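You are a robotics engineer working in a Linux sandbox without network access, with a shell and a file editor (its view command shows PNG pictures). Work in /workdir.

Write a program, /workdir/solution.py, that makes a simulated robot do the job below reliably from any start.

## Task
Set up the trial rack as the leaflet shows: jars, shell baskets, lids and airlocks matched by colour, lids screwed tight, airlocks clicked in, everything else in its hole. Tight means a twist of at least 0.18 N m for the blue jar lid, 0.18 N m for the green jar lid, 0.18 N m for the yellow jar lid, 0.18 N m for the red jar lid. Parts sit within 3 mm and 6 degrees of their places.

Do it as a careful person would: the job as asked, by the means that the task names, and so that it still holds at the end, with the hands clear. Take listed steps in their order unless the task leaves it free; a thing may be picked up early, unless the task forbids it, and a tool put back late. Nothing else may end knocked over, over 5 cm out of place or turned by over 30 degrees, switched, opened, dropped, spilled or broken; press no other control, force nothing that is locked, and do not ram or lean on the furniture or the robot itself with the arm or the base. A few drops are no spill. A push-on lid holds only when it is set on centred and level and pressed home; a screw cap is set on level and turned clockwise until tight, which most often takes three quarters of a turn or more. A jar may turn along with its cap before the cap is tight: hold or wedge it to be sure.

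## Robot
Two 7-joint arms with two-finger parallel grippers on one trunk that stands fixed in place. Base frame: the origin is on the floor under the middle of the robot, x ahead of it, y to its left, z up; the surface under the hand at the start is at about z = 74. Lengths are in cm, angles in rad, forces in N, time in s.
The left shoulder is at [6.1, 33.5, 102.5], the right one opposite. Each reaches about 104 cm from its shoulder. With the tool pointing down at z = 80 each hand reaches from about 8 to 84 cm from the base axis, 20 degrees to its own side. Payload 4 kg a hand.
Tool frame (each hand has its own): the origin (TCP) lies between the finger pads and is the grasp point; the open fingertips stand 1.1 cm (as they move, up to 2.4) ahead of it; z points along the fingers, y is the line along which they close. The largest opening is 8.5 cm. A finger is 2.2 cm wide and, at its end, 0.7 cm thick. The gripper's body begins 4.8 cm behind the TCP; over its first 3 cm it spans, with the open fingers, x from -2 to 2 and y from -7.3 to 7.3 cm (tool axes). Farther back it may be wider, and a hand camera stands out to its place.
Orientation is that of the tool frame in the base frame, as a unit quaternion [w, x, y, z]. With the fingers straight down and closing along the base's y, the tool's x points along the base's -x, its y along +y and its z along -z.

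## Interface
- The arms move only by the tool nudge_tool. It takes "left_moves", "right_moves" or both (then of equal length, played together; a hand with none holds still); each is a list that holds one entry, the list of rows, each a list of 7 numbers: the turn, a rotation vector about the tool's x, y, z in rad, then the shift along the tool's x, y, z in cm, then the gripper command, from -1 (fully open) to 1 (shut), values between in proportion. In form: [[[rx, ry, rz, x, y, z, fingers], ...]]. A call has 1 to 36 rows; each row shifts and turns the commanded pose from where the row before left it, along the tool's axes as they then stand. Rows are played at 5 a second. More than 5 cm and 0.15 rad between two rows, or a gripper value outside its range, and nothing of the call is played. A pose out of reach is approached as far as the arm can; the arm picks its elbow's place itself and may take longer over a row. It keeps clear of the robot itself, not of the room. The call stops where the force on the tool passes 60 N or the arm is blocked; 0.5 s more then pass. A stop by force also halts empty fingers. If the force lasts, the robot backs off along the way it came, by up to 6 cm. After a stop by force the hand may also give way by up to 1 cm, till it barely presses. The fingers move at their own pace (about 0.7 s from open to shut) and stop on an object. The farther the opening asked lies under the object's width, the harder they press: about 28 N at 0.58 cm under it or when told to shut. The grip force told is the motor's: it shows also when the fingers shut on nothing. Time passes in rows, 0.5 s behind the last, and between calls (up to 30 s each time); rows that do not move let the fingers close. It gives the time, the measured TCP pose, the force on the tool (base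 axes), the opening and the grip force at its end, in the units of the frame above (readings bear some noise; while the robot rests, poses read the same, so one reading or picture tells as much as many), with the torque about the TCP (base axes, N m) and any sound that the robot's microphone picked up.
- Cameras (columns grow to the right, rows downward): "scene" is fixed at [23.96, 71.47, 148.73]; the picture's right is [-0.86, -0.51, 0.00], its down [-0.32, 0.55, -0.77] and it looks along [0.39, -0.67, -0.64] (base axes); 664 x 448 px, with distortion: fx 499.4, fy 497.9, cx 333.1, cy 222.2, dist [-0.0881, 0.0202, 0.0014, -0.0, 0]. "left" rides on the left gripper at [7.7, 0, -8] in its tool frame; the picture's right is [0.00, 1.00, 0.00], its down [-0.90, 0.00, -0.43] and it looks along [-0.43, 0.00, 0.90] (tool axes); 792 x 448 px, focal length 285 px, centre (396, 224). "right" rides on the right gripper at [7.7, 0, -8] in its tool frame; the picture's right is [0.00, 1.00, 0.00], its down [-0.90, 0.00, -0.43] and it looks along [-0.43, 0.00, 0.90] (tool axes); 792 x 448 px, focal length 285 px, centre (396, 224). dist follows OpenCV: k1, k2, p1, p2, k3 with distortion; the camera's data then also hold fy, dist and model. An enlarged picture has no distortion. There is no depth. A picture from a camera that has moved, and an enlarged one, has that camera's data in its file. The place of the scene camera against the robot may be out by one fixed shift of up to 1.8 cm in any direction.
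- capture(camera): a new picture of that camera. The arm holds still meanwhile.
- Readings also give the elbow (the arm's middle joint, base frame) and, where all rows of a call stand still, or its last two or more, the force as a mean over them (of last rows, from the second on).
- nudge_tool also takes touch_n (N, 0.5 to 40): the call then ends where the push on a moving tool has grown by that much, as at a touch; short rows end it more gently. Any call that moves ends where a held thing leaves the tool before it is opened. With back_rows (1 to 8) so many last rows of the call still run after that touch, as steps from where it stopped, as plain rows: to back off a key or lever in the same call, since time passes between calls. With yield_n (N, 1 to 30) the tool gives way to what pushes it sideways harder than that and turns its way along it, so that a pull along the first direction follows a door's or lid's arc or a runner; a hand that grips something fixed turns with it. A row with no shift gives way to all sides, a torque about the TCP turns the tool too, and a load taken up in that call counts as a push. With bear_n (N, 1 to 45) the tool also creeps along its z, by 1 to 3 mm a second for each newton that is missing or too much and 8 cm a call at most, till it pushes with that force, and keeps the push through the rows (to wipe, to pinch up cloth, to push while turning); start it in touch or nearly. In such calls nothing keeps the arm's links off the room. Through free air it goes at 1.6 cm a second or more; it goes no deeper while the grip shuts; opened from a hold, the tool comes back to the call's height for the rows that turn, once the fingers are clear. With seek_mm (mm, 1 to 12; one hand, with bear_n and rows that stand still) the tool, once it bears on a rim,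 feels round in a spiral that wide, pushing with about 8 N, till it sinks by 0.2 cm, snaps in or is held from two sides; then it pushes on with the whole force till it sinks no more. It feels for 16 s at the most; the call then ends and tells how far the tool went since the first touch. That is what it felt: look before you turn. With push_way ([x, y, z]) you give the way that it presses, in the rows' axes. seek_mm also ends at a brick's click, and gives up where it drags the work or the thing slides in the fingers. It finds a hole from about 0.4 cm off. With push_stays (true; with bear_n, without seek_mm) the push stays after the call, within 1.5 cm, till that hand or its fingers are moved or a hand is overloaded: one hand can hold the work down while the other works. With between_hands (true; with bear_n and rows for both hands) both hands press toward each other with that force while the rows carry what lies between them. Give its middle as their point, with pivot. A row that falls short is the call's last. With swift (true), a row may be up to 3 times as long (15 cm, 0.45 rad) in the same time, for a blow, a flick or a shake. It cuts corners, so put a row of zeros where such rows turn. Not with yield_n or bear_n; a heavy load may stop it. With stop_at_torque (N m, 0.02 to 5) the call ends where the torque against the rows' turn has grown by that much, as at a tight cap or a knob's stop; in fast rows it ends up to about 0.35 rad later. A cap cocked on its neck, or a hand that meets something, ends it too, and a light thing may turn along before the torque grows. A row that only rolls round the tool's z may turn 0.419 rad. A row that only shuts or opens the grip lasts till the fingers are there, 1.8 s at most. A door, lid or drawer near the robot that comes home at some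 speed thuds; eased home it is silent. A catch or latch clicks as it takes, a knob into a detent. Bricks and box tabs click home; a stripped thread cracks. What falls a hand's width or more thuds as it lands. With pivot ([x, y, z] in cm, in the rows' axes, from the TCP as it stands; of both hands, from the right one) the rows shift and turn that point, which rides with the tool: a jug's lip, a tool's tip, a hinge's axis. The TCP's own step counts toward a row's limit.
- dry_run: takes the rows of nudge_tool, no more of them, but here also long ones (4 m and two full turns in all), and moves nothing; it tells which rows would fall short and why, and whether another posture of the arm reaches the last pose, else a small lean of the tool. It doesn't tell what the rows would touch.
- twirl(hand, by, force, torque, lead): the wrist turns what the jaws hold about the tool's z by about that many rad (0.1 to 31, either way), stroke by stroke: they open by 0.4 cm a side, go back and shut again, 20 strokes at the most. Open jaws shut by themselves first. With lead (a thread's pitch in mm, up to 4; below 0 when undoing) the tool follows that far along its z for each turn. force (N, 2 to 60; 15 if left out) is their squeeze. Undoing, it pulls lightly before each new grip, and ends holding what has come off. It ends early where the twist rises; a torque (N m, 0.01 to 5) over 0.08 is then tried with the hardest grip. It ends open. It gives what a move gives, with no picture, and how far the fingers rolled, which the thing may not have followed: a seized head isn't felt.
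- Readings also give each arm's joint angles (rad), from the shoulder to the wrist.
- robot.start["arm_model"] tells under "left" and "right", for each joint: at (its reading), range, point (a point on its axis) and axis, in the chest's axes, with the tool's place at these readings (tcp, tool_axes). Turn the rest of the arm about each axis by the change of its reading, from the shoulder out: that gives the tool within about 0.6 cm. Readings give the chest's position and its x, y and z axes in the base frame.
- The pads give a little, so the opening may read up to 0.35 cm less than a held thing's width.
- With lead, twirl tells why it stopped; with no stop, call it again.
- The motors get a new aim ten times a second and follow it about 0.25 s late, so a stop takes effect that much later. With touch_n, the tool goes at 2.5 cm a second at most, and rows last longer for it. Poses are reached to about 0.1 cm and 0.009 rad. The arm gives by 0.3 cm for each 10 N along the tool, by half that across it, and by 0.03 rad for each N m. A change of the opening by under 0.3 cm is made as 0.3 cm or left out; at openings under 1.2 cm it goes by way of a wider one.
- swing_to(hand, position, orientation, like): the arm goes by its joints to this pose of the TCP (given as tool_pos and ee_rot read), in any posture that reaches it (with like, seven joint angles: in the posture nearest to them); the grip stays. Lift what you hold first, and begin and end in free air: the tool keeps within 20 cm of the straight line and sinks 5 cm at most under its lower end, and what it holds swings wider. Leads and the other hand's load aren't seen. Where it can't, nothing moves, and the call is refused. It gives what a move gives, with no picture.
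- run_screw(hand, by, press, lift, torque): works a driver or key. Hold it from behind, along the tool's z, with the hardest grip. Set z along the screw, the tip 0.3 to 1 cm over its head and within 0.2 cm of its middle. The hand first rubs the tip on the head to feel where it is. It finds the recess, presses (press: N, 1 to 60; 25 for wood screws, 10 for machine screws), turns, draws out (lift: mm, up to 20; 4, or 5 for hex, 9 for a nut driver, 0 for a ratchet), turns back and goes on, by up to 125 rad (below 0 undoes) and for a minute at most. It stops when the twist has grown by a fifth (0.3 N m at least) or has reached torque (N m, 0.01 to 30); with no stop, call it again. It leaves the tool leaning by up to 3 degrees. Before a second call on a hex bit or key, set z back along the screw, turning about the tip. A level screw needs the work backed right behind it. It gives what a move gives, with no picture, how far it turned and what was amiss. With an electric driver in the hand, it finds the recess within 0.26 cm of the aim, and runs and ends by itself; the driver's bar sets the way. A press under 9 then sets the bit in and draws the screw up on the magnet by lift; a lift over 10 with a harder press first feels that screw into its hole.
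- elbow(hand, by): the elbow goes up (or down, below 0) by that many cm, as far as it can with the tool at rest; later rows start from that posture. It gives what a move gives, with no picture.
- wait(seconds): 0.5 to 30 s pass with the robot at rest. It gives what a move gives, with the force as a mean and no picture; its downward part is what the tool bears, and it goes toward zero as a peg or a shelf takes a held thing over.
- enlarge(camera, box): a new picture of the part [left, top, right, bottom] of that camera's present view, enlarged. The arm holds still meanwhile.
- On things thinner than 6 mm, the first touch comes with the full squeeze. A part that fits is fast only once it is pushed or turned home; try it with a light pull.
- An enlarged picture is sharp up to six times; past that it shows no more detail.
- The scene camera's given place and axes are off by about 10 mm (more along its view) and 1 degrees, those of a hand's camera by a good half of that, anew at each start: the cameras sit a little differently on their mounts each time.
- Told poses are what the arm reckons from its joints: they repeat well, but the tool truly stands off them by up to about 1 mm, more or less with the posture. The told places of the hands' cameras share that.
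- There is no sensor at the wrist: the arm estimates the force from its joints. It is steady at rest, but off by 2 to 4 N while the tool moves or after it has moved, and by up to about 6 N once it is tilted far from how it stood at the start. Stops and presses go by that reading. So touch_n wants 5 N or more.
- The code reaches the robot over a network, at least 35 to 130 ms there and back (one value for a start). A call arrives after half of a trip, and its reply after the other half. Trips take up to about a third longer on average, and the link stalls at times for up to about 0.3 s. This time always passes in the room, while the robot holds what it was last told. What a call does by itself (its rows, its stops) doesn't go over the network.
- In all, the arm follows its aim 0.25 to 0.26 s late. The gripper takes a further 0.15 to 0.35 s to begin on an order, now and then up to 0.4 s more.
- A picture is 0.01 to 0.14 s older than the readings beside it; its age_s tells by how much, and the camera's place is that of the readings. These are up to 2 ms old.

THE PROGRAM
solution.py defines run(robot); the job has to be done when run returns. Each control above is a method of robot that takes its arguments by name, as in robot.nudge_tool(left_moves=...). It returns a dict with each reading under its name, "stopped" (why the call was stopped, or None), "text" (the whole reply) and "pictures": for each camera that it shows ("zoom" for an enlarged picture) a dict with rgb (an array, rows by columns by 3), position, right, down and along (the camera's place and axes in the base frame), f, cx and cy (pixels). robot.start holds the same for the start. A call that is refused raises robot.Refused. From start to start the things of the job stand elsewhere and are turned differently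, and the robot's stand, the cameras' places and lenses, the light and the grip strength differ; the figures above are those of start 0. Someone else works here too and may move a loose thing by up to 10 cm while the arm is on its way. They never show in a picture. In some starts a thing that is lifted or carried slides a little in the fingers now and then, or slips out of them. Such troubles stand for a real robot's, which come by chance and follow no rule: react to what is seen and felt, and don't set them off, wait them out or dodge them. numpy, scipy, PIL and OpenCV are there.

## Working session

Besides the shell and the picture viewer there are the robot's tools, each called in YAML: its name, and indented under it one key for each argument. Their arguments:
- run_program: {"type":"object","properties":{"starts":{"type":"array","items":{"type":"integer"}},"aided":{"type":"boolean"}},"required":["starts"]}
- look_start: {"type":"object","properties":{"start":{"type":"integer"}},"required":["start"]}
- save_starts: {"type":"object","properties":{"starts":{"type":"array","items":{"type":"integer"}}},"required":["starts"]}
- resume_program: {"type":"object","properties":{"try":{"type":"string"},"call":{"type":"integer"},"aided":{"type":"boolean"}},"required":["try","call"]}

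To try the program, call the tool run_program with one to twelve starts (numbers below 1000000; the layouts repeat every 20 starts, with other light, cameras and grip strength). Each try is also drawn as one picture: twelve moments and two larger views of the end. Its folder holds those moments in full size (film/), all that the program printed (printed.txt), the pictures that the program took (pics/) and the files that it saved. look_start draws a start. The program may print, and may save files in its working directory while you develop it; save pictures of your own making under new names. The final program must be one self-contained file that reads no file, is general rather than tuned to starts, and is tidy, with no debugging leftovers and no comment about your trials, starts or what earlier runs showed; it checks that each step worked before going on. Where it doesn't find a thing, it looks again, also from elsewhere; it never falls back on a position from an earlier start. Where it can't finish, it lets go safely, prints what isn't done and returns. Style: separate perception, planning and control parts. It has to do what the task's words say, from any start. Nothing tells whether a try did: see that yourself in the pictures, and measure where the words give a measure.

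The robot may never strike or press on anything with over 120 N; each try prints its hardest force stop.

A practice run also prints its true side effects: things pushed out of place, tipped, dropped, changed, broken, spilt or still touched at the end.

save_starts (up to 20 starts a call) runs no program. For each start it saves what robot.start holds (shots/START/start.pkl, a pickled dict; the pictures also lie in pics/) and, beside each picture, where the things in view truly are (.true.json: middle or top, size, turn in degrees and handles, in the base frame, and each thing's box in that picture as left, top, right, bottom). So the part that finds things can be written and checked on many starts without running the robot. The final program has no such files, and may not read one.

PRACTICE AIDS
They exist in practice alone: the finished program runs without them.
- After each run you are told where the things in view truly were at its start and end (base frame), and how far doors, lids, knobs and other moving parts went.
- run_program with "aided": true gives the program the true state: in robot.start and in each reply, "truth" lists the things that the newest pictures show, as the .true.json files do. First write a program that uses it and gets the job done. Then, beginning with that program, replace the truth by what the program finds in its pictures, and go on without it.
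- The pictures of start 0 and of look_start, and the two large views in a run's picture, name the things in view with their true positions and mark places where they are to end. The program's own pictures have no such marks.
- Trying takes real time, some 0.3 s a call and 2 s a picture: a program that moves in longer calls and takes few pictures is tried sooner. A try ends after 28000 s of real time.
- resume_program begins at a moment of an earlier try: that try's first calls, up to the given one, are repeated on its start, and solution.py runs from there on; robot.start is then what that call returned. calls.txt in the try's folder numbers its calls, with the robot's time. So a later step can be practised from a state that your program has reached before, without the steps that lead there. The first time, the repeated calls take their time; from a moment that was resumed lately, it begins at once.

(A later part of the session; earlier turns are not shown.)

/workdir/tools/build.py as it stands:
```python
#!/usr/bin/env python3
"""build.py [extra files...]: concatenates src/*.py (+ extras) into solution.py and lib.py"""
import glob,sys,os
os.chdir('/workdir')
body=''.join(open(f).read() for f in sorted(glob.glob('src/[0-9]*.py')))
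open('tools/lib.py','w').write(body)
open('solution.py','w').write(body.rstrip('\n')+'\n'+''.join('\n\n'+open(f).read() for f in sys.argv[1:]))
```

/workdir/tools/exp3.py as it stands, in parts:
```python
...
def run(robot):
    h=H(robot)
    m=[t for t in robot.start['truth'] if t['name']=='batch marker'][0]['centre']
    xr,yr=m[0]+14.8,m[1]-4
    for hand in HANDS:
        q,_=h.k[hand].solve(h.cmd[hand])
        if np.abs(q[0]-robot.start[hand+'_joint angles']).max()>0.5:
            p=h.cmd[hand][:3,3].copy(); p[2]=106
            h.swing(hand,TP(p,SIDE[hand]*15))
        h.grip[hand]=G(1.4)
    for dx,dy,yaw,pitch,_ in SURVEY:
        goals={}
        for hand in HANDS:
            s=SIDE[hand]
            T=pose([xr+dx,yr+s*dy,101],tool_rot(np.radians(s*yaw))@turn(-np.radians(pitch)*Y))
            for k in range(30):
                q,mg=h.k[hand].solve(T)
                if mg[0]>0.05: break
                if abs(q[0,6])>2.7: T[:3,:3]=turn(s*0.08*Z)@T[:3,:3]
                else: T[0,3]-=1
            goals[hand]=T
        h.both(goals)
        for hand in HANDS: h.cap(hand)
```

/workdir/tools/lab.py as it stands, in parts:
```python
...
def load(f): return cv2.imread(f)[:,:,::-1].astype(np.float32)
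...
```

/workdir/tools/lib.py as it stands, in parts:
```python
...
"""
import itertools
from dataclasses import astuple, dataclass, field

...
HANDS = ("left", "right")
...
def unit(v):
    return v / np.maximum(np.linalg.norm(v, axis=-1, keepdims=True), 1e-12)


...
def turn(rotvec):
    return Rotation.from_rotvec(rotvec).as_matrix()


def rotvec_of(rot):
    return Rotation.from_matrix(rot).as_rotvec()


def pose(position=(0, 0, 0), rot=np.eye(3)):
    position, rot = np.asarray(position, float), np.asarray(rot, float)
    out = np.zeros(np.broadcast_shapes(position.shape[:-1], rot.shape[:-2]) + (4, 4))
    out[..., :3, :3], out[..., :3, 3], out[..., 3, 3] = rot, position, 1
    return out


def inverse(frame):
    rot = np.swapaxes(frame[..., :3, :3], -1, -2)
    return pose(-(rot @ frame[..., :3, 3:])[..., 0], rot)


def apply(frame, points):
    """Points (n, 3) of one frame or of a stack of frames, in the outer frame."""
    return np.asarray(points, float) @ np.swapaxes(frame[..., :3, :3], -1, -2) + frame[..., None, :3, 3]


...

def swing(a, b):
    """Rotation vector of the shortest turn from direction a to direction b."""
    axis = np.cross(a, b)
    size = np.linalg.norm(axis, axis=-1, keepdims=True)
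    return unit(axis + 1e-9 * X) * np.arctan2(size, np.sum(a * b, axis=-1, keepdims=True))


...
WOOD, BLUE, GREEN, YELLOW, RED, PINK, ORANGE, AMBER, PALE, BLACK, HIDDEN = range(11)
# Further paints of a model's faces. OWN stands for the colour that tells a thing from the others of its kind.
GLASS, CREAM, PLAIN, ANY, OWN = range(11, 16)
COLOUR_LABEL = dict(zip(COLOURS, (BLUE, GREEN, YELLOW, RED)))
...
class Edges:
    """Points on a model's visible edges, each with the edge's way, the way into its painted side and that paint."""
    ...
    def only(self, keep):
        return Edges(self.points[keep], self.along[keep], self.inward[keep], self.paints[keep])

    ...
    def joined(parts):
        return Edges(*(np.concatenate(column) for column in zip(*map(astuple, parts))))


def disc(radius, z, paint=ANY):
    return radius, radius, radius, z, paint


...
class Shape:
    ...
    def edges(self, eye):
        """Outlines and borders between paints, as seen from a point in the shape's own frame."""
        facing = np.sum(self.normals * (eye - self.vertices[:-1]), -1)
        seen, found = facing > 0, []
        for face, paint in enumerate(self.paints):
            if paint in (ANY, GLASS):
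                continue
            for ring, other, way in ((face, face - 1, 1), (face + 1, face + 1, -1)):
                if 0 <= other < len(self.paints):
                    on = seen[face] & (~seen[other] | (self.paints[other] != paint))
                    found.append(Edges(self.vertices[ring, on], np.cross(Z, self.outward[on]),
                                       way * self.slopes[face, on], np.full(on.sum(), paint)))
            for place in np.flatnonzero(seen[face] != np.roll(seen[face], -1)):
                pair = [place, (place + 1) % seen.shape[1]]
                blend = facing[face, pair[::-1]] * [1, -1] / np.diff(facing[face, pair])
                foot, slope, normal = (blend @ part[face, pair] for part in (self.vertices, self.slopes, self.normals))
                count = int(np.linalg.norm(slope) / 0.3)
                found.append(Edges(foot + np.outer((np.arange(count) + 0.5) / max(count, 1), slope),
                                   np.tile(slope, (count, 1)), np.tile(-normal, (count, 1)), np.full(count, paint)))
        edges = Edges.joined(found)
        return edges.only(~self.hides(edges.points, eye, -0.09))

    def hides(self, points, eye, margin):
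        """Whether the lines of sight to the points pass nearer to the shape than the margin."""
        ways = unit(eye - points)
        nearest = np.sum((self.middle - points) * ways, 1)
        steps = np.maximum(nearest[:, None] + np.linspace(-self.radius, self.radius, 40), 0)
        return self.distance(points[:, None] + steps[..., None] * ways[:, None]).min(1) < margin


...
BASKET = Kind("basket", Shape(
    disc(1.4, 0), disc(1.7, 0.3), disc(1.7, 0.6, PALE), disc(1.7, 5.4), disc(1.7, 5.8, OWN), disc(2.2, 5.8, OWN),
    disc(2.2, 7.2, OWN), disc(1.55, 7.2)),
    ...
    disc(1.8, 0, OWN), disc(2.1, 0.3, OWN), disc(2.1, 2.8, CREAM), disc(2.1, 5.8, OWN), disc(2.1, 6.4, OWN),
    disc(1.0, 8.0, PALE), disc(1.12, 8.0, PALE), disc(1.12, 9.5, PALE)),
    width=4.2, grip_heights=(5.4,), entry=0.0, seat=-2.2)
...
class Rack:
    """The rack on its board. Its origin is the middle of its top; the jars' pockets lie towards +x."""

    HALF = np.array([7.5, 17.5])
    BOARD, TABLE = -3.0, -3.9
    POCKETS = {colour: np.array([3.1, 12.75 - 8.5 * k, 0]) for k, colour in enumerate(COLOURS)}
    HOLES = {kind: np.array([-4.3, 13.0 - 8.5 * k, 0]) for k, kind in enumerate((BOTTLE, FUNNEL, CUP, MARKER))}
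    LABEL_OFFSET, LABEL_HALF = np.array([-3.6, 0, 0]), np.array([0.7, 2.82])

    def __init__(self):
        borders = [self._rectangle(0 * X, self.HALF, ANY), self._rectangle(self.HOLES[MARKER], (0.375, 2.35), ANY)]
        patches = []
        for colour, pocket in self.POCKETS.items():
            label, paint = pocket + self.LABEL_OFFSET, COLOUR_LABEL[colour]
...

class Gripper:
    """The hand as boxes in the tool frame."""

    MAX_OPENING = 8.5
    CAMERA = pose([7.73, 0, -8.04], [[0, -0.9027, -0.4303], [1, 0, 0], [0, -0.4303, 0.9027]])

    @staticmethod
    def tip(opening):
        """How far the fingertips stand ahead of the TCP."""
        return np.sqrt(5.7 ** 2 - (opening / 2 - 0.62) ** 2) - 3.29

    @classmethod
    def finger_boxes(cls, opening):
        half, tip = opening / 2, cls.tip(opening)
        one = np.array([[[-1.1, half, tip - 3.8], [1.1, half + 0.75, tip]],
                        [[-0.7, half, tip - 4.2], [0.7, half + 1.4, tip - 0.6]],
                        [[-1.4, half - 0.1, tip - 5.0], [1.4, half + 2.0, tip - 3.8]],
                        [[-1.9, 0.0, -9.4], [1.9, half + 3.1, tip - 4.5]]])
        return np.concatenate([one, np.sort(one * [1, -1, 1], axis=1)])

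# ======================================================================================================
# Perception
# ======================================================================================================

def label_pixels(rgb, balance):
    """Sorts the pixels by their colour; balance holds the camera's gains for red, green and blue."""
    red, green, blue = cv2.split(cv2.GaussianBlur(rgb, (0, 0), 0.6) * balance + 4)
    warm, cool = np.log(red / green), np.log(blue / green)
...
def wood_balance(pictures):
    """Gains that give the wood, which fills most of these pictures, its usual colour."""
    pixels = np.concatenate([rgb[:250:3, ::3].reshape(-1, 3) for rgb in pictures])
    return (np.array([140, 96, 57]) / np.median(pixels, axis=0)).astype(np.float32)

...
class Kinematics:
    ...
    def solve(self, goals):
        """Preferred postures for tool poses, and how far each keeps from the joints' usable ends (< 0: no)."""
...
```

View /tmp/a.png

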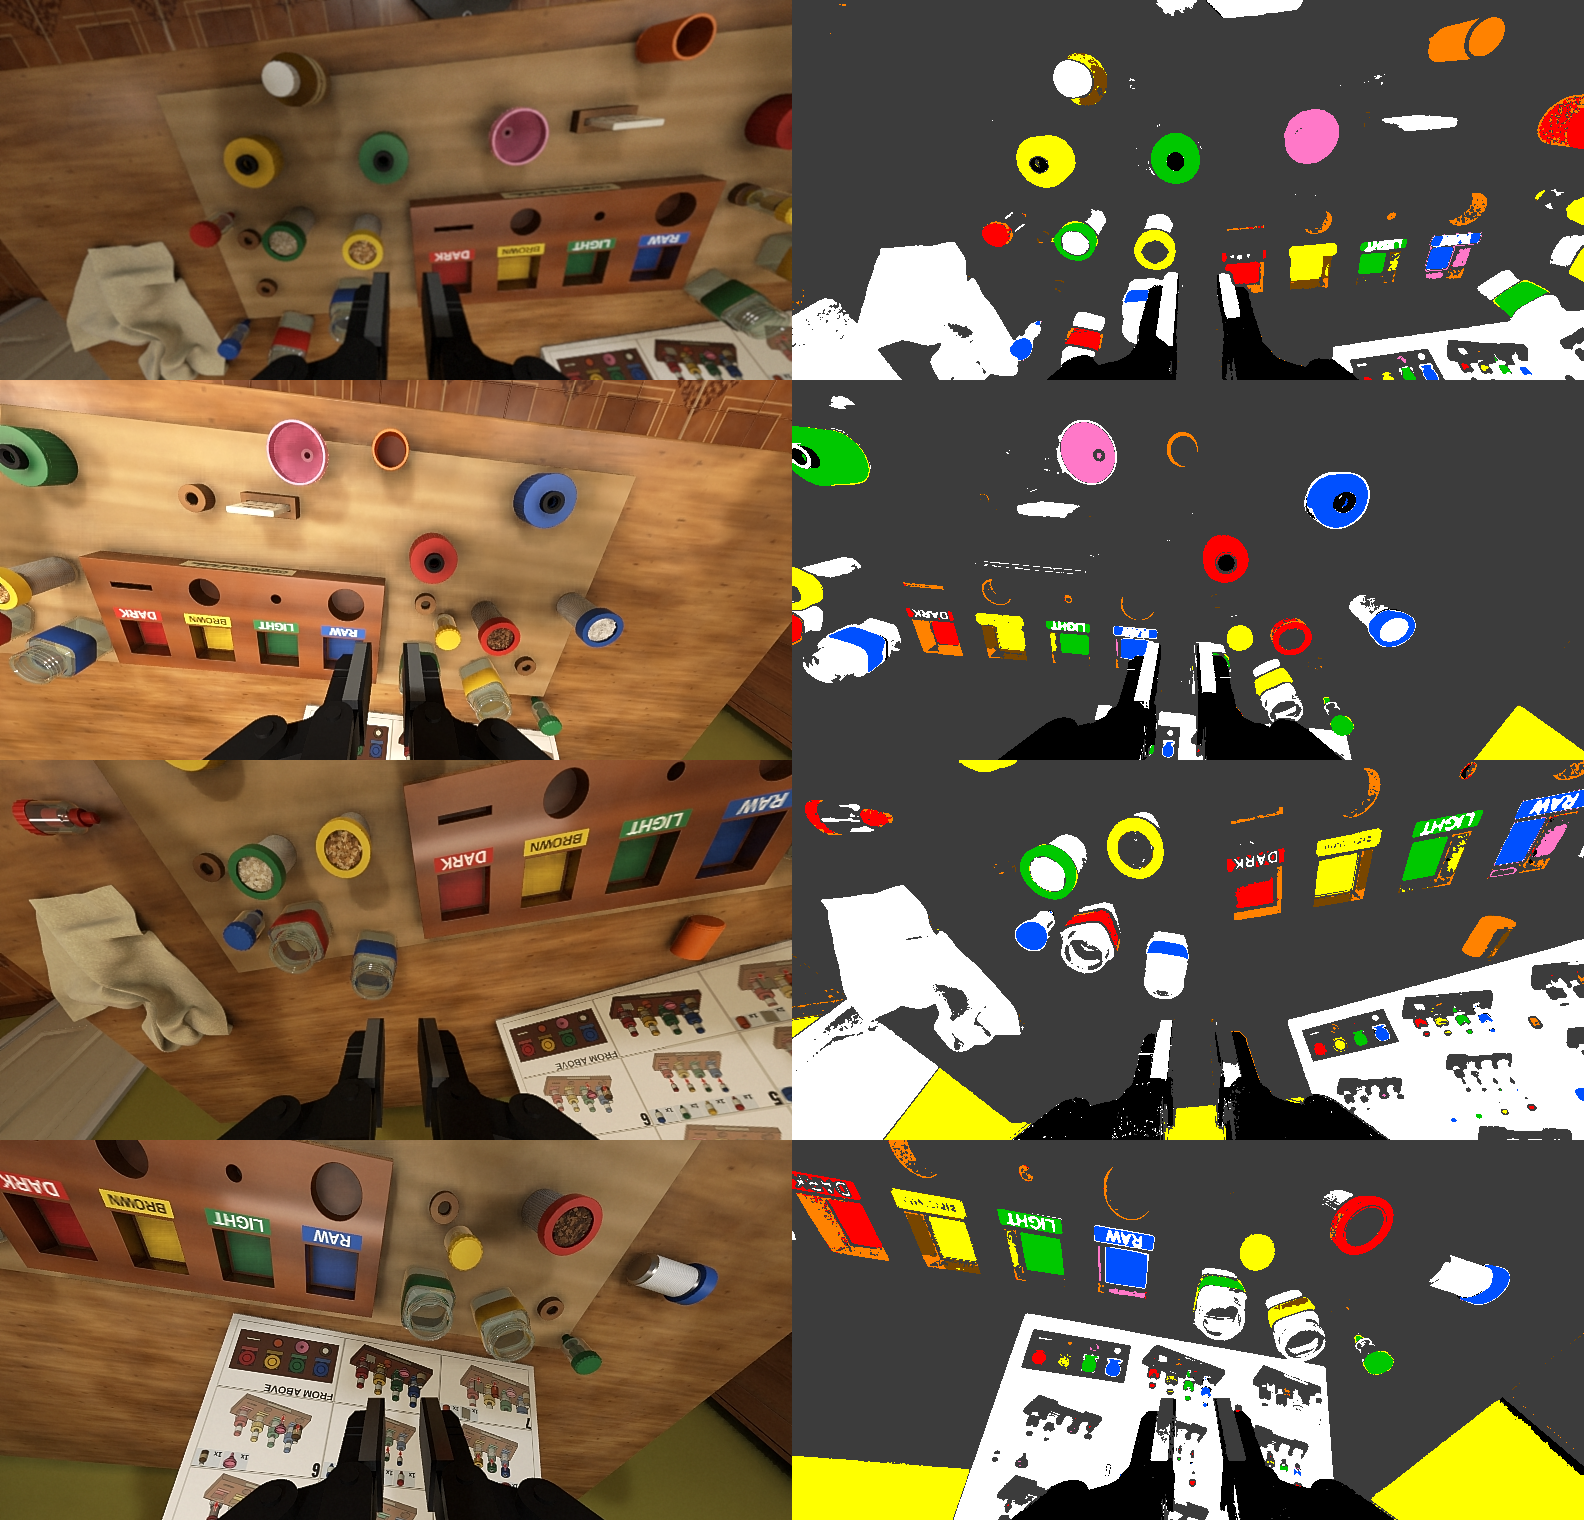

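```bash
cd /workdir && python3 - <<'EOF'
import re
s=open('src/20_models.py').read()
s=s[:s.index('class Gripper:')]+'''class Gripper:
    """The hand in the tool frame, as blocks of eight corners each."""

    MAX_OPENING = 8.5
    CAMERA = pose([7.73, 0, -8.04], [[0, -0.9027, -0.4303], [1, 0, 0], [0, -0.4303, 0.9027]])

    @staticmethod
    def tip(opening):
        """How far the fingertips stand ahead of the TCP."""
        return np.sqrt(5.7 ** 2 - (opening / 2 - 0.62) ** 2) - 3.29

    @staticmethod
    def _block(*ends):
        """From two rectangles, each given by its x range, y range and z."""
        return np.array([[[(x, y, z) for y in ys] for x in xs] for xs, ys, z in ends], float)

    @classmethod
    def fingers(cls, opening):
        half, tip = opening / 2, cls.tip(opening)
        pad, back, link = (half, half + 0.75), (half, half + 1.4), (half - 0.2, half + 3.0)
        one = np.array([cls._block(((-0.85, 0.85), pad, tip), ((-1.1, 1.1), pad, tip - 0.35)),
                        cls._block(((-1.1, 1.1), pad, tip - 0.35), ((-1.1, 1.1), pad, tip - 3.8)),
                        cls._block(((-0.7, 0.7), back, tip - 0.6), ((-0.7, 0.7), back, tip - 3.8)),
                        cls._block(((-1.4, 1.4), back, tip - 3.7), ((-1.9, 1.9), link, tip - 4.6)),
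                        cls._block(((-1.9, 1.9), link, tip - 4.6), ((-1.9, 1.9), (0.4, 5.4 + half / 3), -8.8))])
        return np.concatenate([one, one * [1, -1, 1]])
'''
s=s.replace("GLASS, CREAM, PLAIN, ANY, OWN = range(11, 16)","WHITE, CREAM, MESH, GLASS, PLAIN, ANY, OWN = range(11, 18)")
s=s.replace("disc(1.7, 0.6, PALE)","disc(1.7, 0.6, MESH)").replace("disc(1.0, 8.0, PALE), disc(1.12, 8.0, PALE), disc(1.12, 9.5, PALE)","disc(1.0, 8.0, WHITE), disc(1.12, 8.0, WHITE), disc(1.12, 9.5, WHITE)")
s=s.replace("if paint in (ANY, GLASS):","if paint in (ANY, GLASS, MESH):")
s=s.replace('''        return Edges(*(np.concatenate(column) for column in zip(*map(astuple, parts))))''','''        return Edges(*map(np.concatenate, zip(*(vars(part).values() for part in parts))))''')
s=s.replace("    BOARD, TABLE = -3.0, -3.9\n","    TOP, BOARD, TABLE = 77.9, 74.9, 74.0\n    middle = np.zeros(3)\n")
open('src/20_models.py','w').write(s)
h=open('src/00_head.py').read().replace('astuple, ','').replace('import itertools\n','import copy\nimport itertools\n')
h=h.replace('''def swing(a, b):''','''def moved(frame, twist, about):
    """A pose, or a stack of poses, after a shift twist[:3] and a turn twist[3:] about a point of its own frame."""
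    rot = turn(twist[..., 3:]) @ frame[..., :3, :3]
    return pose(frame[..., :3, 3] + twist[..., :3] + (frame[..., :3, :3] - rot) @ about, rot)


def twist_between(old, new, about):
    return np.r_[apply(new, [about])[0] - apply(old, [about])[0], rotvec_of(new[:3, :3] @ old[:3, :3].T)]


def swing(a, b):''')
open('src/00_head.py','w').write(h)
EOF
cat >> src/30_perception.py <<'EOF'


def likelihood_table():
    """How much a pixel's label speaks for (above zero) or against a face of each paint."""
    table = np.full((ANY + 1, HIDDEN + 1), -0.4, np.float32)
    table[:, WOOD] = -1
    for label in range(BLUE, HIDDEN):
        table[label, label] = 1
    for paint, label in ((RED, ORANGE), (ORANGE, RED), (YELLOW, AMBER), (AMBER, YELLOW), (ORANGE, AMBER)):
        table[paint, label] = 0.4
    table[AMBER, WOOD], table[ORANGE, WOOD] = -0.4, -0.6
    table[WHITE, PALE] = 1
    for paint, wood, pale in ((CREAM, 0.0, 0.2), (MESH, -0.15, 0.4), (GLASS, -0.15, 0.25), (PLAIN, 0.3, 0.3)):
        table[paint] = -0.5 if paint == PLAIN else -0.05
        table[paint, WOOD], table[paint, PALE] = wood, pale
    table[ANY] = table[:, HIDDEN] = 0
    return table


LIKELIHOOD = likelihood_table()


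class View:
    """One picture of a hand's camera."""

    def __init__(self, hand, picture, opening, balance, mount):
        self.hand, self.opening = hand, opening
        axes = np.array([picture["right"], picture["down"], picture["along"]]).T
        self.told = pose(picture["position"], Rotation.from_matrix(axes).as_matrix())
        self.focal, self.centre = picture["f"], np.array([picture["cx"], picture["cy"]]) - 0.5
        self.tool = self.told @ inverse(Gripper.CAMERA)
        self.rgb = np.ascontiguousarray(picture["rgb"], np.uint8)
        self.all_labels = label_pixels(self.rgb.astype(np.float32), balance)
        self.all_labels[[0, -1]] = self.all_labels[:, [0, -1]] = HIDDEN
        self.set_mount(mount)

    def set_mount(self, mount):
        """Takes over how the camera truly sits against its told place, and blanks out the fingers."""
        self.camera = self.told @ mount
        self.labels = self.all_labels.copy()
        for block in Gripper.fingers(self.opening):
            self.blank(apply(self.tool, block.reshape(-1, 3)), 5)

    def blank(self, points, margin, only=None):
        """Hides the pixels within the outline of some points, or just those with certain labels."""
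        if self.depth(points).min() < 0.5:
            return
        outline = cv2.convexHull(self.project(points).round().astype(np.int32))
        mask = cv2.polylines(cv2.fillConvexPoly(np.zeros_like(self.labels), outline, 1), [outline], True, 1, 2 * margin) > 0
        self.labels[mask if only is None else mask & np.isin(self.labels, only)] = HIDDEN

    def variant(self, labels=None, camera=None):
        other = copy.copy(self)
        other.labels = (self.labels if labels is None else labels).copy()
        other.camera = self.camera if camera is None else camera
        return other

    @property
    def eye(self):
        return self.camera[:3, 3]

    def depth(self, points):
        return (points - self.eye) @ self.camera[:3, 2]

    def project(self, points):
        return self.pixels((points - self.eye) @ self.camera[:3, :3])

    def pixels(self, local):
        return local[..., :2] * (self.focal / np.maximum(local[..., 2:], 0.01)) + self.centre

    def label_at(self, pixels):
        rows, columns = self.labels.shape
        return self.labels[np.clip(pixels[..., 1] + 0.5, 0, rows - 1).astype(np.intp),
                           np.clip(pixels[..., 0] + 0.5, 0, columns - 1).astype(np.intp)]

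    def shows(self, points):
        return self.label_at(self.project(points)) != HIDDEN


@dataclass(eq=False)
class Thing:
    """Something with a model, a label for its OWN paint, and a pose once it is found."""
    name: str
    model: object
    own: int = ANY
    kind: Kind = None
    colour: str = None
    pose: np.ndarray = None

    def paints(self, paints):
        return np.where(paints == OWN, self.own, paints)

    @property
    def middle(self):
        return apply(self.pose, [self.model.middle])[0]

    def at(self, place):
        return replace(self, pose=place)


def colour_scores(thing, poses, views):
    """How well the pictures' colours bear out each of a stack of poses: an area, summed over the views."""
    model, total = thing.model, np.zeros(len(poses))
    table, patches = LIKELIHOOD[thing.paints(model.patch_paints)], model.patches.astype(np.float32)
    for view in views:
        local = (inverse(view.camera) @ poses).astype(np.float32)
        pixels = view.pixels(patches @ np.swapaxes(local[:, :3, :3], 1, 2) + local[:, None, :3, 3])
        shown = np.maximum(unit(inverse(local)[:, :3, 3] - model.middle) @ model.patch_normals.T, 0)
        total += np.sum(shown * table[np.arange(len(patches)), view.label_at(pixels)], 1)
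    return total


@dataclass
class Evidence:
    """What edges tell about a twist of a thing: normal equations, and how many of the edges fit."""
    matrix: np.ndarray
    vector: np.ndarray
    fitting: float = 0
    expected: float = 0

    def __add__(self, other):
        return Evidence(*(a + b for a, b in zip(vars(self).values(), vars(other).values())))

    def blurred(self, spread):
        """The same, allowing for an unknown twist of this size that is common to all of the edges."""
        damping = np.linalg.inv(np.eye(6) + self.matrix * np.square(spread))
        return Evidence(damping @ self.matrix, damping @ self.vector, self.fitting, self.expected)

    @property
    def support(self):
        return self.fitting / (self.expected + 4)


def visible_edges(thing, view, blockers):
    edges = thing.model.edges(apply(inverse(thing.pose), [view.eye])[0])
    rot = thing.pose[:3, :3]
    edges = Edges(apply(thing.pose, edges.points), edges.along @ rot.T, edges.inward @ rot.T, thing.paints(edges.paints))
    edges = edges.only(view.shows(edges.points))
    for other in blockers:
        back = inverse(other.pose)
        aside = np.linalg.norm(np.cross(other.middle - view.eye, unit(edges.points - view.eye)), axis=1)
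        keep = aside > other.model.radius
        if not keep.all():
            keep[~keep] = ~other.model.hides(apply(back, edges.points[~keep]), apply(back, [view.eye])[0], 0.12)
            edges = edges.only(keep)
    return edges


def trace_edges(edges, view, reach):
    """Looks across each edge for the step that the picture shows there.

    Gives the edges' normals in the picture, the offsets along them in pixels (nan: none found), and which edges
    could not be found even at their true place, since they lie against the same colour or against something hidden.
    """
    at = view.project(edges.points)
    along, inward = (view.project(edges.points + 0.01 * unit(way)) - at for way in (edges.along, edges.inward))
    normals = unit(along[:, ::-1] * [1, -1])
    normals *= np.where(np.sum(normals * inward, 1) > 0, -1, 1)[:, None]
    steps = np.arange(-reach - 3, reach + 3.1, 0.5)
    grid = (at[:, None] + steps[:, None] * normals[:, None]).astype(np.float32)
    side = (0.7 * unit(along)[:, None]).astype(np.float32)
    colours = sum(cv2.remap(view.rgb, grid + k * side, None, cv2.INTER_CUBIC).astype(np.float32) for k in (-1, 0, 1)) / 3
    slope = np.linalg.norm(ndimage.gaussian_filter1d(colours, 1.2, axis=1, order=1), axis=2)
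    labels = view.label_at(grid)
    painted = (LIKELIHOOD[edges.paints[:, None], labels] > 0).astype(np.float32)
    drop = ndimage.correlate1d(painted, np.r_[np.ones(5), np.zeros(3), -np.ones(5)] / 5, axis=1)
    drop = np.where((edges.paints == ANY)[:, None], 1, drop)
    clear = ndimage.maximum_filter1d(labels, 9, axis=1) != HIDDEN
    peak = (slope >= np.roll(slope, 1, 1)) & (slope > np.roll(slope, -1, 1)) & (np.abs(steps) <= reach)
    merit = slope * drop * (peak & clear & (drop > 0.35)) * np.exp(-(steps / reach) ** 2)
    rows, best = np.arange(len(at)), merit.argmax(1)
    before, top, after = (slope[rows, np.clip(best + k, 0, len(steps) - 1)] for k in (-1, 0, 1))
    offsets = steps[best] + 0.25 * (after - before) / np.maximum(2 * top - before - after, 1e-6)
    offsets[merit[rows, best] < 0.8] = np.nan
    middle = len(steps) // 2
    return normals, offsets, (painted[:, middle - 4:middle + 6].min(1) > 0) | ~clear[:, middle]


def edge_evidence(thing, view, blockers, reach):
    edges = visible_edges(thing, view, blockers)
    if len(edges.points) == 0:
        return Evidence(np.zeros((6, 6)), np.zeros(6))
    normals, offsets, excused = trace_edges(edges, view, reach)
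    found = np.isfinite(offsets)
    local = (edges.points[found] - view.eye) @ view.camera[:3, :3]
    pull = np.c_[normals[found], -np.sum(normals[found] * local[:, :2], 1) / local[:, 2]] * view.focal / local[:, 2:]
    pull = pull @ view.camera[:3, :3].T
    jacobian = np.c_[pull, np.cross(edges.points[found] - thing.middle, pull)]
    weights = 1 / (1 + (offsets[found] / (0.25 * reach)) ** 2) / 0.6 ** 2
    fitting = np.abs(offsets) < 1.3
    return Evidence(jacobian.T * weights @ jacobian, jacobian.T * weights @ offsets[found],
                    fitting.sum(), (fitting | ~excused).sum())


def spread(shift, tilt, lift=None, yaw=None):
    return np.array([shift, shift, shift if lift is None else lift, tilt, tilt, tilt if yaw is None else yaw])


POSTURE_ERROR = spread(0.04, 0.0015)       # by which the camera stands off its reckoned place, anew in each posture


def fit_edges(thing, views, blockers, doubt, reaches=(5, 3, 2, 2)):
    """The pose that lays a thing's edges on those of the pictures, within the doubt of its present pose."""
    place, weight = thing.pose, np.diag(1 / doubt ** 2) if doubt.ndim == 1 else np.linalg.inv(doubt)
    for reach in reaches:
        total = Evidence(weight, weight @ twist_between(place, thing.pose, thing.model.middle))
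        for view in views:
            total += edge_evidence(thing.at(place), view, blockers, reach).blurred(POSTURE_ERROR)
        place = moved(place, np.linalg.solve(total.matrix, total.vector), thing.model.middle)
    return place, total


def climb(thing, poses, views, scatter, rounds, rng, settle=None, count=120):
    """Improves a stack of poses by trying ever closer neighbours of the best ones; gives the best and its score."""
    for k in range(rounds + 1):
        poses, bonus = settle(poses) if settle else (poses, 0)
        scores = colour_scores(thing, poses, views) + bonus
        order = np.argsort(-scores)[:8]
        best = poses[order]
        twists = rng.normal(size=(count, 6)) * scatter * 0.7 ** k * rng.uniform(0.2, 1, (count, 1))
        poses = np.concatenate([best, moved(best[rng.integers(len(best), size=count)], twists, thing.model.middle)])
    return best[0], scores[order[0]]


def find_rack(rack, views, rng):
    """Searches the whole table for the rack's row of labels."""
    grid = np.array(list(itertools.product(np.arange(35, 86, 1.2), np.arange(-36, 37, 2.0), np.arange(-0.6, 0.61, 0.1))))
    poses = pose(np.c_[grid[:, :2], np.full(len(grid), Rack.TOP)], turn(grid[:, 2:] * Z))
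    scores = np.concatenate([colour_scores(rack, part, views) for part in np.array_split(poses, 20)])
    place, score = climb(rack, poses[np.argsort(-scores)[:8]], views, spread(0.8, 0, 0, 0.05), 5, rng)
    return place if score > 14 else None


def calibrate(rack, views, blockers, mounts, reaches):
    """Fits the rack's pose and the way that both cameras sit on their mounts to the rack's edges in many views."""
    mounts = dict(mounts)
    weight = 1 / np.r_[spread(30, 0.002, 0.08, 1), spread(0.6, 0.012), spread(0.6, 0.012)] ** 2
    for reach in reaches:
        level = pose([0, 0, Rack.TOP], turn(rotvec_of(rack.pose[:3, :3]) * Z))
        wanted = [twist_between(rack.pose, level, 0 * X) * [0, 0, 1, 1, 1, 0]]
        wanted += [twist_between(mounts[hand], np.eye(4), 0 * X) for hand in HANDS]
        matrix, vector = np.diag(weight), weight * np.concatenate(wanted)
        for view in views:
            view.camera = view.told @ mounts[view.hand]
            evidence = edge_evidence(rack, view, blockers, reach).blurred(POSTURE_ERROR)
            rot, first = view.told[:3, :3], 6 + 6 * HANDS.index(view.hand)
            link = np.eye(6, 18)
            link[:, first:first + 6] = -np.block([[rot, np.cross(rot.T, rack.middle - view.eye).T], [0 * rot, rot]])
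            matrix, vector = matrix + link.T @ evidence.matrix @ link, vector + link.T @ evidence.vector
        twists = np.linalg.solve(matrix, vector).reshape(3, 6)
        rack = rack.at(moved(rack.pose, twists[0], 0 * X))
        mounts = {hand: moved(mounts[hand], twist, 0 * X) for hand, twist in zip(HANDS, twists[1:])}
    return rack.pose, mounts
EOF
sed -i 's/^from dataclasses import dataclass, field/from dataclasses import dataclass, field, replace/' src/00_head.py
cat > tools/data.py <<'EOF'
import sys,glob,time,json,pickle; sys.path.insert(0,'/workdir/tools')
from lib import *
import lib
np.set_printoptions(precision=3,suppress=True,linewidth=170)
PAL=np.array([[60,60,60],[255,80,0],[0,200,0],[0,255,255],[0,0,255],[200,120,255],[0,130,255],[0,70,120],[255,255,255],[0,0,0],[120,0,120]],np.uint8)
def rundir(st): return glob.glob(f'/workdir/runs/{st}' if '_' in str(st) else f'/workdir/runs/00[789]_start{st}')[0]
def pic(f):
    p=json.load(open(f[:-4]+'.json')); p['rgb']=cv2.imread(f)[:,:,::-1].copy(); return p
def survey(st,n=6):
    r=rundir(st); out=[]; bals={}
    for h in HANDS:
        fs=sorted(glob.glob(f'{r}/pics/*_{h}.png'))[1:n+1]; ps=[pic(f) for f in fs]
        bals[h]=wood_balance([p['rgb'] for p in ps[:2]])
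        for f,p in zip(fs,ps):
            v=View(h,p,1.4,bals[h],np.eye(4)); v.file=f; out.append(v)
    return out,bals
def truth(st):
    log=pickle.load(open(rundir(st)+'/log.pkl','rb')); T={}
    for n,kw,r,p in log:
        for t in r.get('truth',[]): T.setdefault(t['name'],t)
    return T
def draw(view,things,k=2,blockers=(),reach=2,im=None):
    if im is None: im=cv2.resize(view.rgb[:,:,::-1],None,fx=k,fy=k,interpolation=cv2.INTER_CUBIC)
    for t in things:
        if t.pose is None: continue
        e=visible_edges(t,view,[b for b in blockers if b is not t])
        if len(e.points)==0: continue
        n,o,ex=trace_edges(e,view,reach); at=view.project(e.points)
        for p,oo,x in zip(at,o,ex):
            c=(0,255,0) if abs(oo)<0.6 else (0,255,255) if abs(oo)<1.3 else (255,255,0) if x else (255,0,255)
            cv2.circle(im,tuple(np.round(((p+.5)*k-.5)*16).astype(int)),16,c,-1,cv2.LINE_AA,4)
    return im
EOF
cat > tools/t_rack.py <<'EOF'
from data import *
rng=np.random.default_rng(0); out={}
for st in list(range(20,40)):
    V,_=survey(st); rack=Thing('rack',Rack()); t=time.time()
    rack.pose=find_rack(rack,[V[0],V[6]],rng); t1=time.time()-t
    if rack.pose is None: print(st,'none'); continue
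    p0=rack.pose
    rack.pose,m=calibrate(rack,V,[],{h:np.eye(4) for h in HANDS},(10,8,6,4,3,2,2,2))
    for v in V: v.set_mount(m[v.hand])
    mk=truth(st)['batch marker']['centre']
    print(st,'%.1f %.1f'%(t1,time.time()-t),(rack.pose-p0)[:2,3].round(1),rack.pose[:3,3]-[mk[0],mk[1],0],rotvec_of(rack.pose[:3,:3]),[round(float(edge_evidence(rack,v,[],2).support),1) for v in V],*(np.round(twist_between(np.eye(4),m[h],0*X)[:3],2) for h in HANDS))
    out[st]=(rack.pose,m)
    if st==20: cv2.imwrite('/tmp/a.png',np.vstack([draw(V[i],[rack])[:500] for i in (1,7)]))
pickle.dump(out,open('/tmp/cal.pkl','wb'))
EOF
python3 tools/build.py && cd tools && python3 t_rack.py
```

```text
20 0.3 0.6 [-0.4 -0.5] [15.509 -2.872 77.925] [0.004 0.001 0.021] [0.4, 0.4, 0.3, 0.5, 0.5, 0.4, 0.7, 0.5, 0.5, 0.6, 0.5, 0.5] [ 0.3  -0.2  -0.54] [0.68 0.71 0.4 ]
21 0.2 0.6 [-0.6 -0.1] [14.927 -4.005 78.031] [ 0.001 -0.002  0.   ] [0.9, 0.8, 0.9, 0.9, 0.8, 0.7, 0.9, 0.9, 0.9, 0.9, 0.9, 0.9] [-0.67 -0.22  0.42] [ 0.14 -0.26 -0.19]
22 0.2 0.6 [-0.1  0. ] [14.848 -4.115 77.97 ] [-0.004  0.    -0.001] [0.9, 0.9, 0.9, 0.9, 0.9, 0.9, 0.8, 0.8, 0.8, 0.8, 0.7, 0.5] [-0.32  0.24  0.26] [-0.06  0.57  0.51]
23 0.5 0.9 [ 0.1 -0.7] [14.925 -3.914 77.904] [-0.002 -0.     0.001] [0.9, 0.9, 0.9, 0.9, 0.9, 0.9, 0.9, 0.9, 0.9, 0.9, 0.8, 0.7] [-0.12 -0.16 -0.61] [0.36 0.59 1.48]
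24 0.2 0.6 [-0.1  0.2] [15.062 -4.153 77.941] [-0.004 -0.002 -0.002] [0.9, 0.9, 1.0, 1.0, 0.9, 0.9, 0.9, 0.9, 0.8, 0.9, 0.9, 0.6] [0.04 0.44 0.09] [ 0.49 -0.14  0.39]
25 0.2 0.6 [-0.2  0.2] [15.229 -4.015 77.892] [-0.003 -0.005  0.016] [0.5, 0.6, 0.2, 0.3, 0.9, 0.9, 0.4, 0.3, 0.3, 0.3, 0.4, 0.4] [-0.04 -0.53  0.02] [-0.26 -0.18  0.01]
26 0.2 0.7 [ 0.1 -0. ] [14.951 -4.062 77.882] [-0.    -0.003  0.003] [0.9, 0.9, 1.0, 1.0, 0.9, 0.9, 0.9, 0.9, 0.9, 0.9, 0.8, 0.8] [-0.36  0.24  0.68] [-0.62  0.58 -0.62]
27 0.3 0.8 [0.1 0.2] [14.924 -3.926 77.886] [-0.    -0.001  0.   ] [0.9, 0.9, 0.9, 0.9, 0.9, 0.9, 0.9, 0.9, 0.9, 0.9, 0.9, 0.9] [ 0.33 -0.1  -0.45] [-0.13 -0.08 -0.43]
28 0.2 0.6 [-0.1  0.5] [14.907 -3.936 77.946] [-0.002 -0.003 -0.   ] [0.9, 0.9, 0.9, 0.9, 0.9, 0.9, 0.8, 0.9, 0.9, 0.9, 0.8, 0.6] [-0.41  0.34  0.73] [ 0.41  0.12 -0.08]
29 0.2 0.6 [-0.2 -0.5] [15.018 -3.986 77.889] [ 0.    -0.002 -0.004] [0.6, 0.6, 0.6, 0.5, 0.6, 0.6, 0.9, 0.8, 0.9, 0.8, 0.9, 0.9] [ 0.14 -0.36 -0.31] [-0.24 -0.28  0.26]
30 0.2 0.7 [-0.2 -0.1] [14.993 -4.081 77.996] [ 0.001 -0.005 -0.002] [0.9, 0.9, 0.9, 0.9, 0.8, 0.8, 0.9, 0.9, 0.9, 0.9, 0.9, 0.9] [-0.03 -0.   -0.12] [-0.21  0.05 -0.35]
31 0.2 0.7 [-0.5 -0.1] [14.795 -4.003 77.981] [-0.002 -0.002  0.002] [0.9, 0.9, 0.9, 0.8, 0.9, 0.9, 0.9, 0.9, 0.9, 0.9, 0.9, 0.9] [ 0.24 -0.08 -0.27] [-0.41 -0.18 -0.38]
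32 0.2 0.7 [-0.3 -0. ] [15.028 -3.997 77.862] [-0.    -0.003 -0.001] [0.9, 0.9, 0.7, 0.9, 0.7, 0.9, 0.9, 0.9, 0.8, 0.9, 0.9, 0.9] [ 0.16 -0.33  0.33] [ 0.04 -0.1   0.07]
33 0.3 0.7 [ 0.1 -0.7] [15.036 -3.897 77.901] [ 0.    -0.004  0.002] [0.9, 0.9, 0.9, 0.9, 0.9, 0.9, 0.9, 0.9, 0.9, 0.9, 0.9, 0.9] [-0.51 -0.1  -0.49] [-0.2   0.27  0.27]
34 0.3 0.7 [-0.4  0.2] [14.899 -4.04  77.913] [ 0.    -0.002 -0.002] [0.9, 0.9, 0.9, 0.9, 0.9, 0.9, 0.9, 0.9, 0.9, 0.8, 0.9, 0.9] [-0.28 -0.03  0.06] [ 0.15 -0.11 -1.08]
35 0.2 0.7 [-0.6  0. ] [14.986 -3.936 78.023] [-0.002 -0.002 -0.   ] [0.9, 0.9, 0.8, 0.8, 0.9, 0.9, 0.9, 0.6, 0.6, 0.8, 0.9, 0.8] [ 0.38 -0.05  0.09] [ 0.46 -0.35  0.18]
36 0.2 0.6 [-0.4  0.3] [16.15  -3.725 77.982] [-0.005 -0.001 -0.029] [0.5, 0.5, 0.5, 0.4, 0.4, 0.4, 0.4, 0.4, 0.5, 0.5, 0.4, 0.4] [-0.34 -0.14  0.15] [-0.25  0.17 -0.26]
37 0.2 0.7 [0.1 0.6] [15.462 -3.923 77.827] [-0.004 -0.     0.022] [0.5, 0.5, 0.4, 0.3, 0.9, 0.9, 0.6, 0.6, 0.6, 0.7, 0.6, 0.6] [0.16 0.03 0.77] [ 0.23 -0.71 -0.65]
38 0.1 0.6 [ 0.4 -0.4] [14.986 -3.96  77.912] [ 0.001 -0.004  0.001] [0.9, 0.9, 1.0, 0.9, 0.9, 0.9, 0.9, 0.9, 0.9, 0.8, 0.8, 0.9] [-0.25  0.36  0.02] [-0.31  0.5  -0.88]
39 0.2 0.7 [-0.3 -0.4] [15.03  -3.779 78.014] [ 0.005 -0.005 -0.007] [0.9, 0.8, 0.5, 0.7, 0.6, 0.6, 0.5, 0.5, 0.5, 0.5, 0.7, 0.6] [-0.14 -0.09  0.18] [-1.3  -0.01  0.89]
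```

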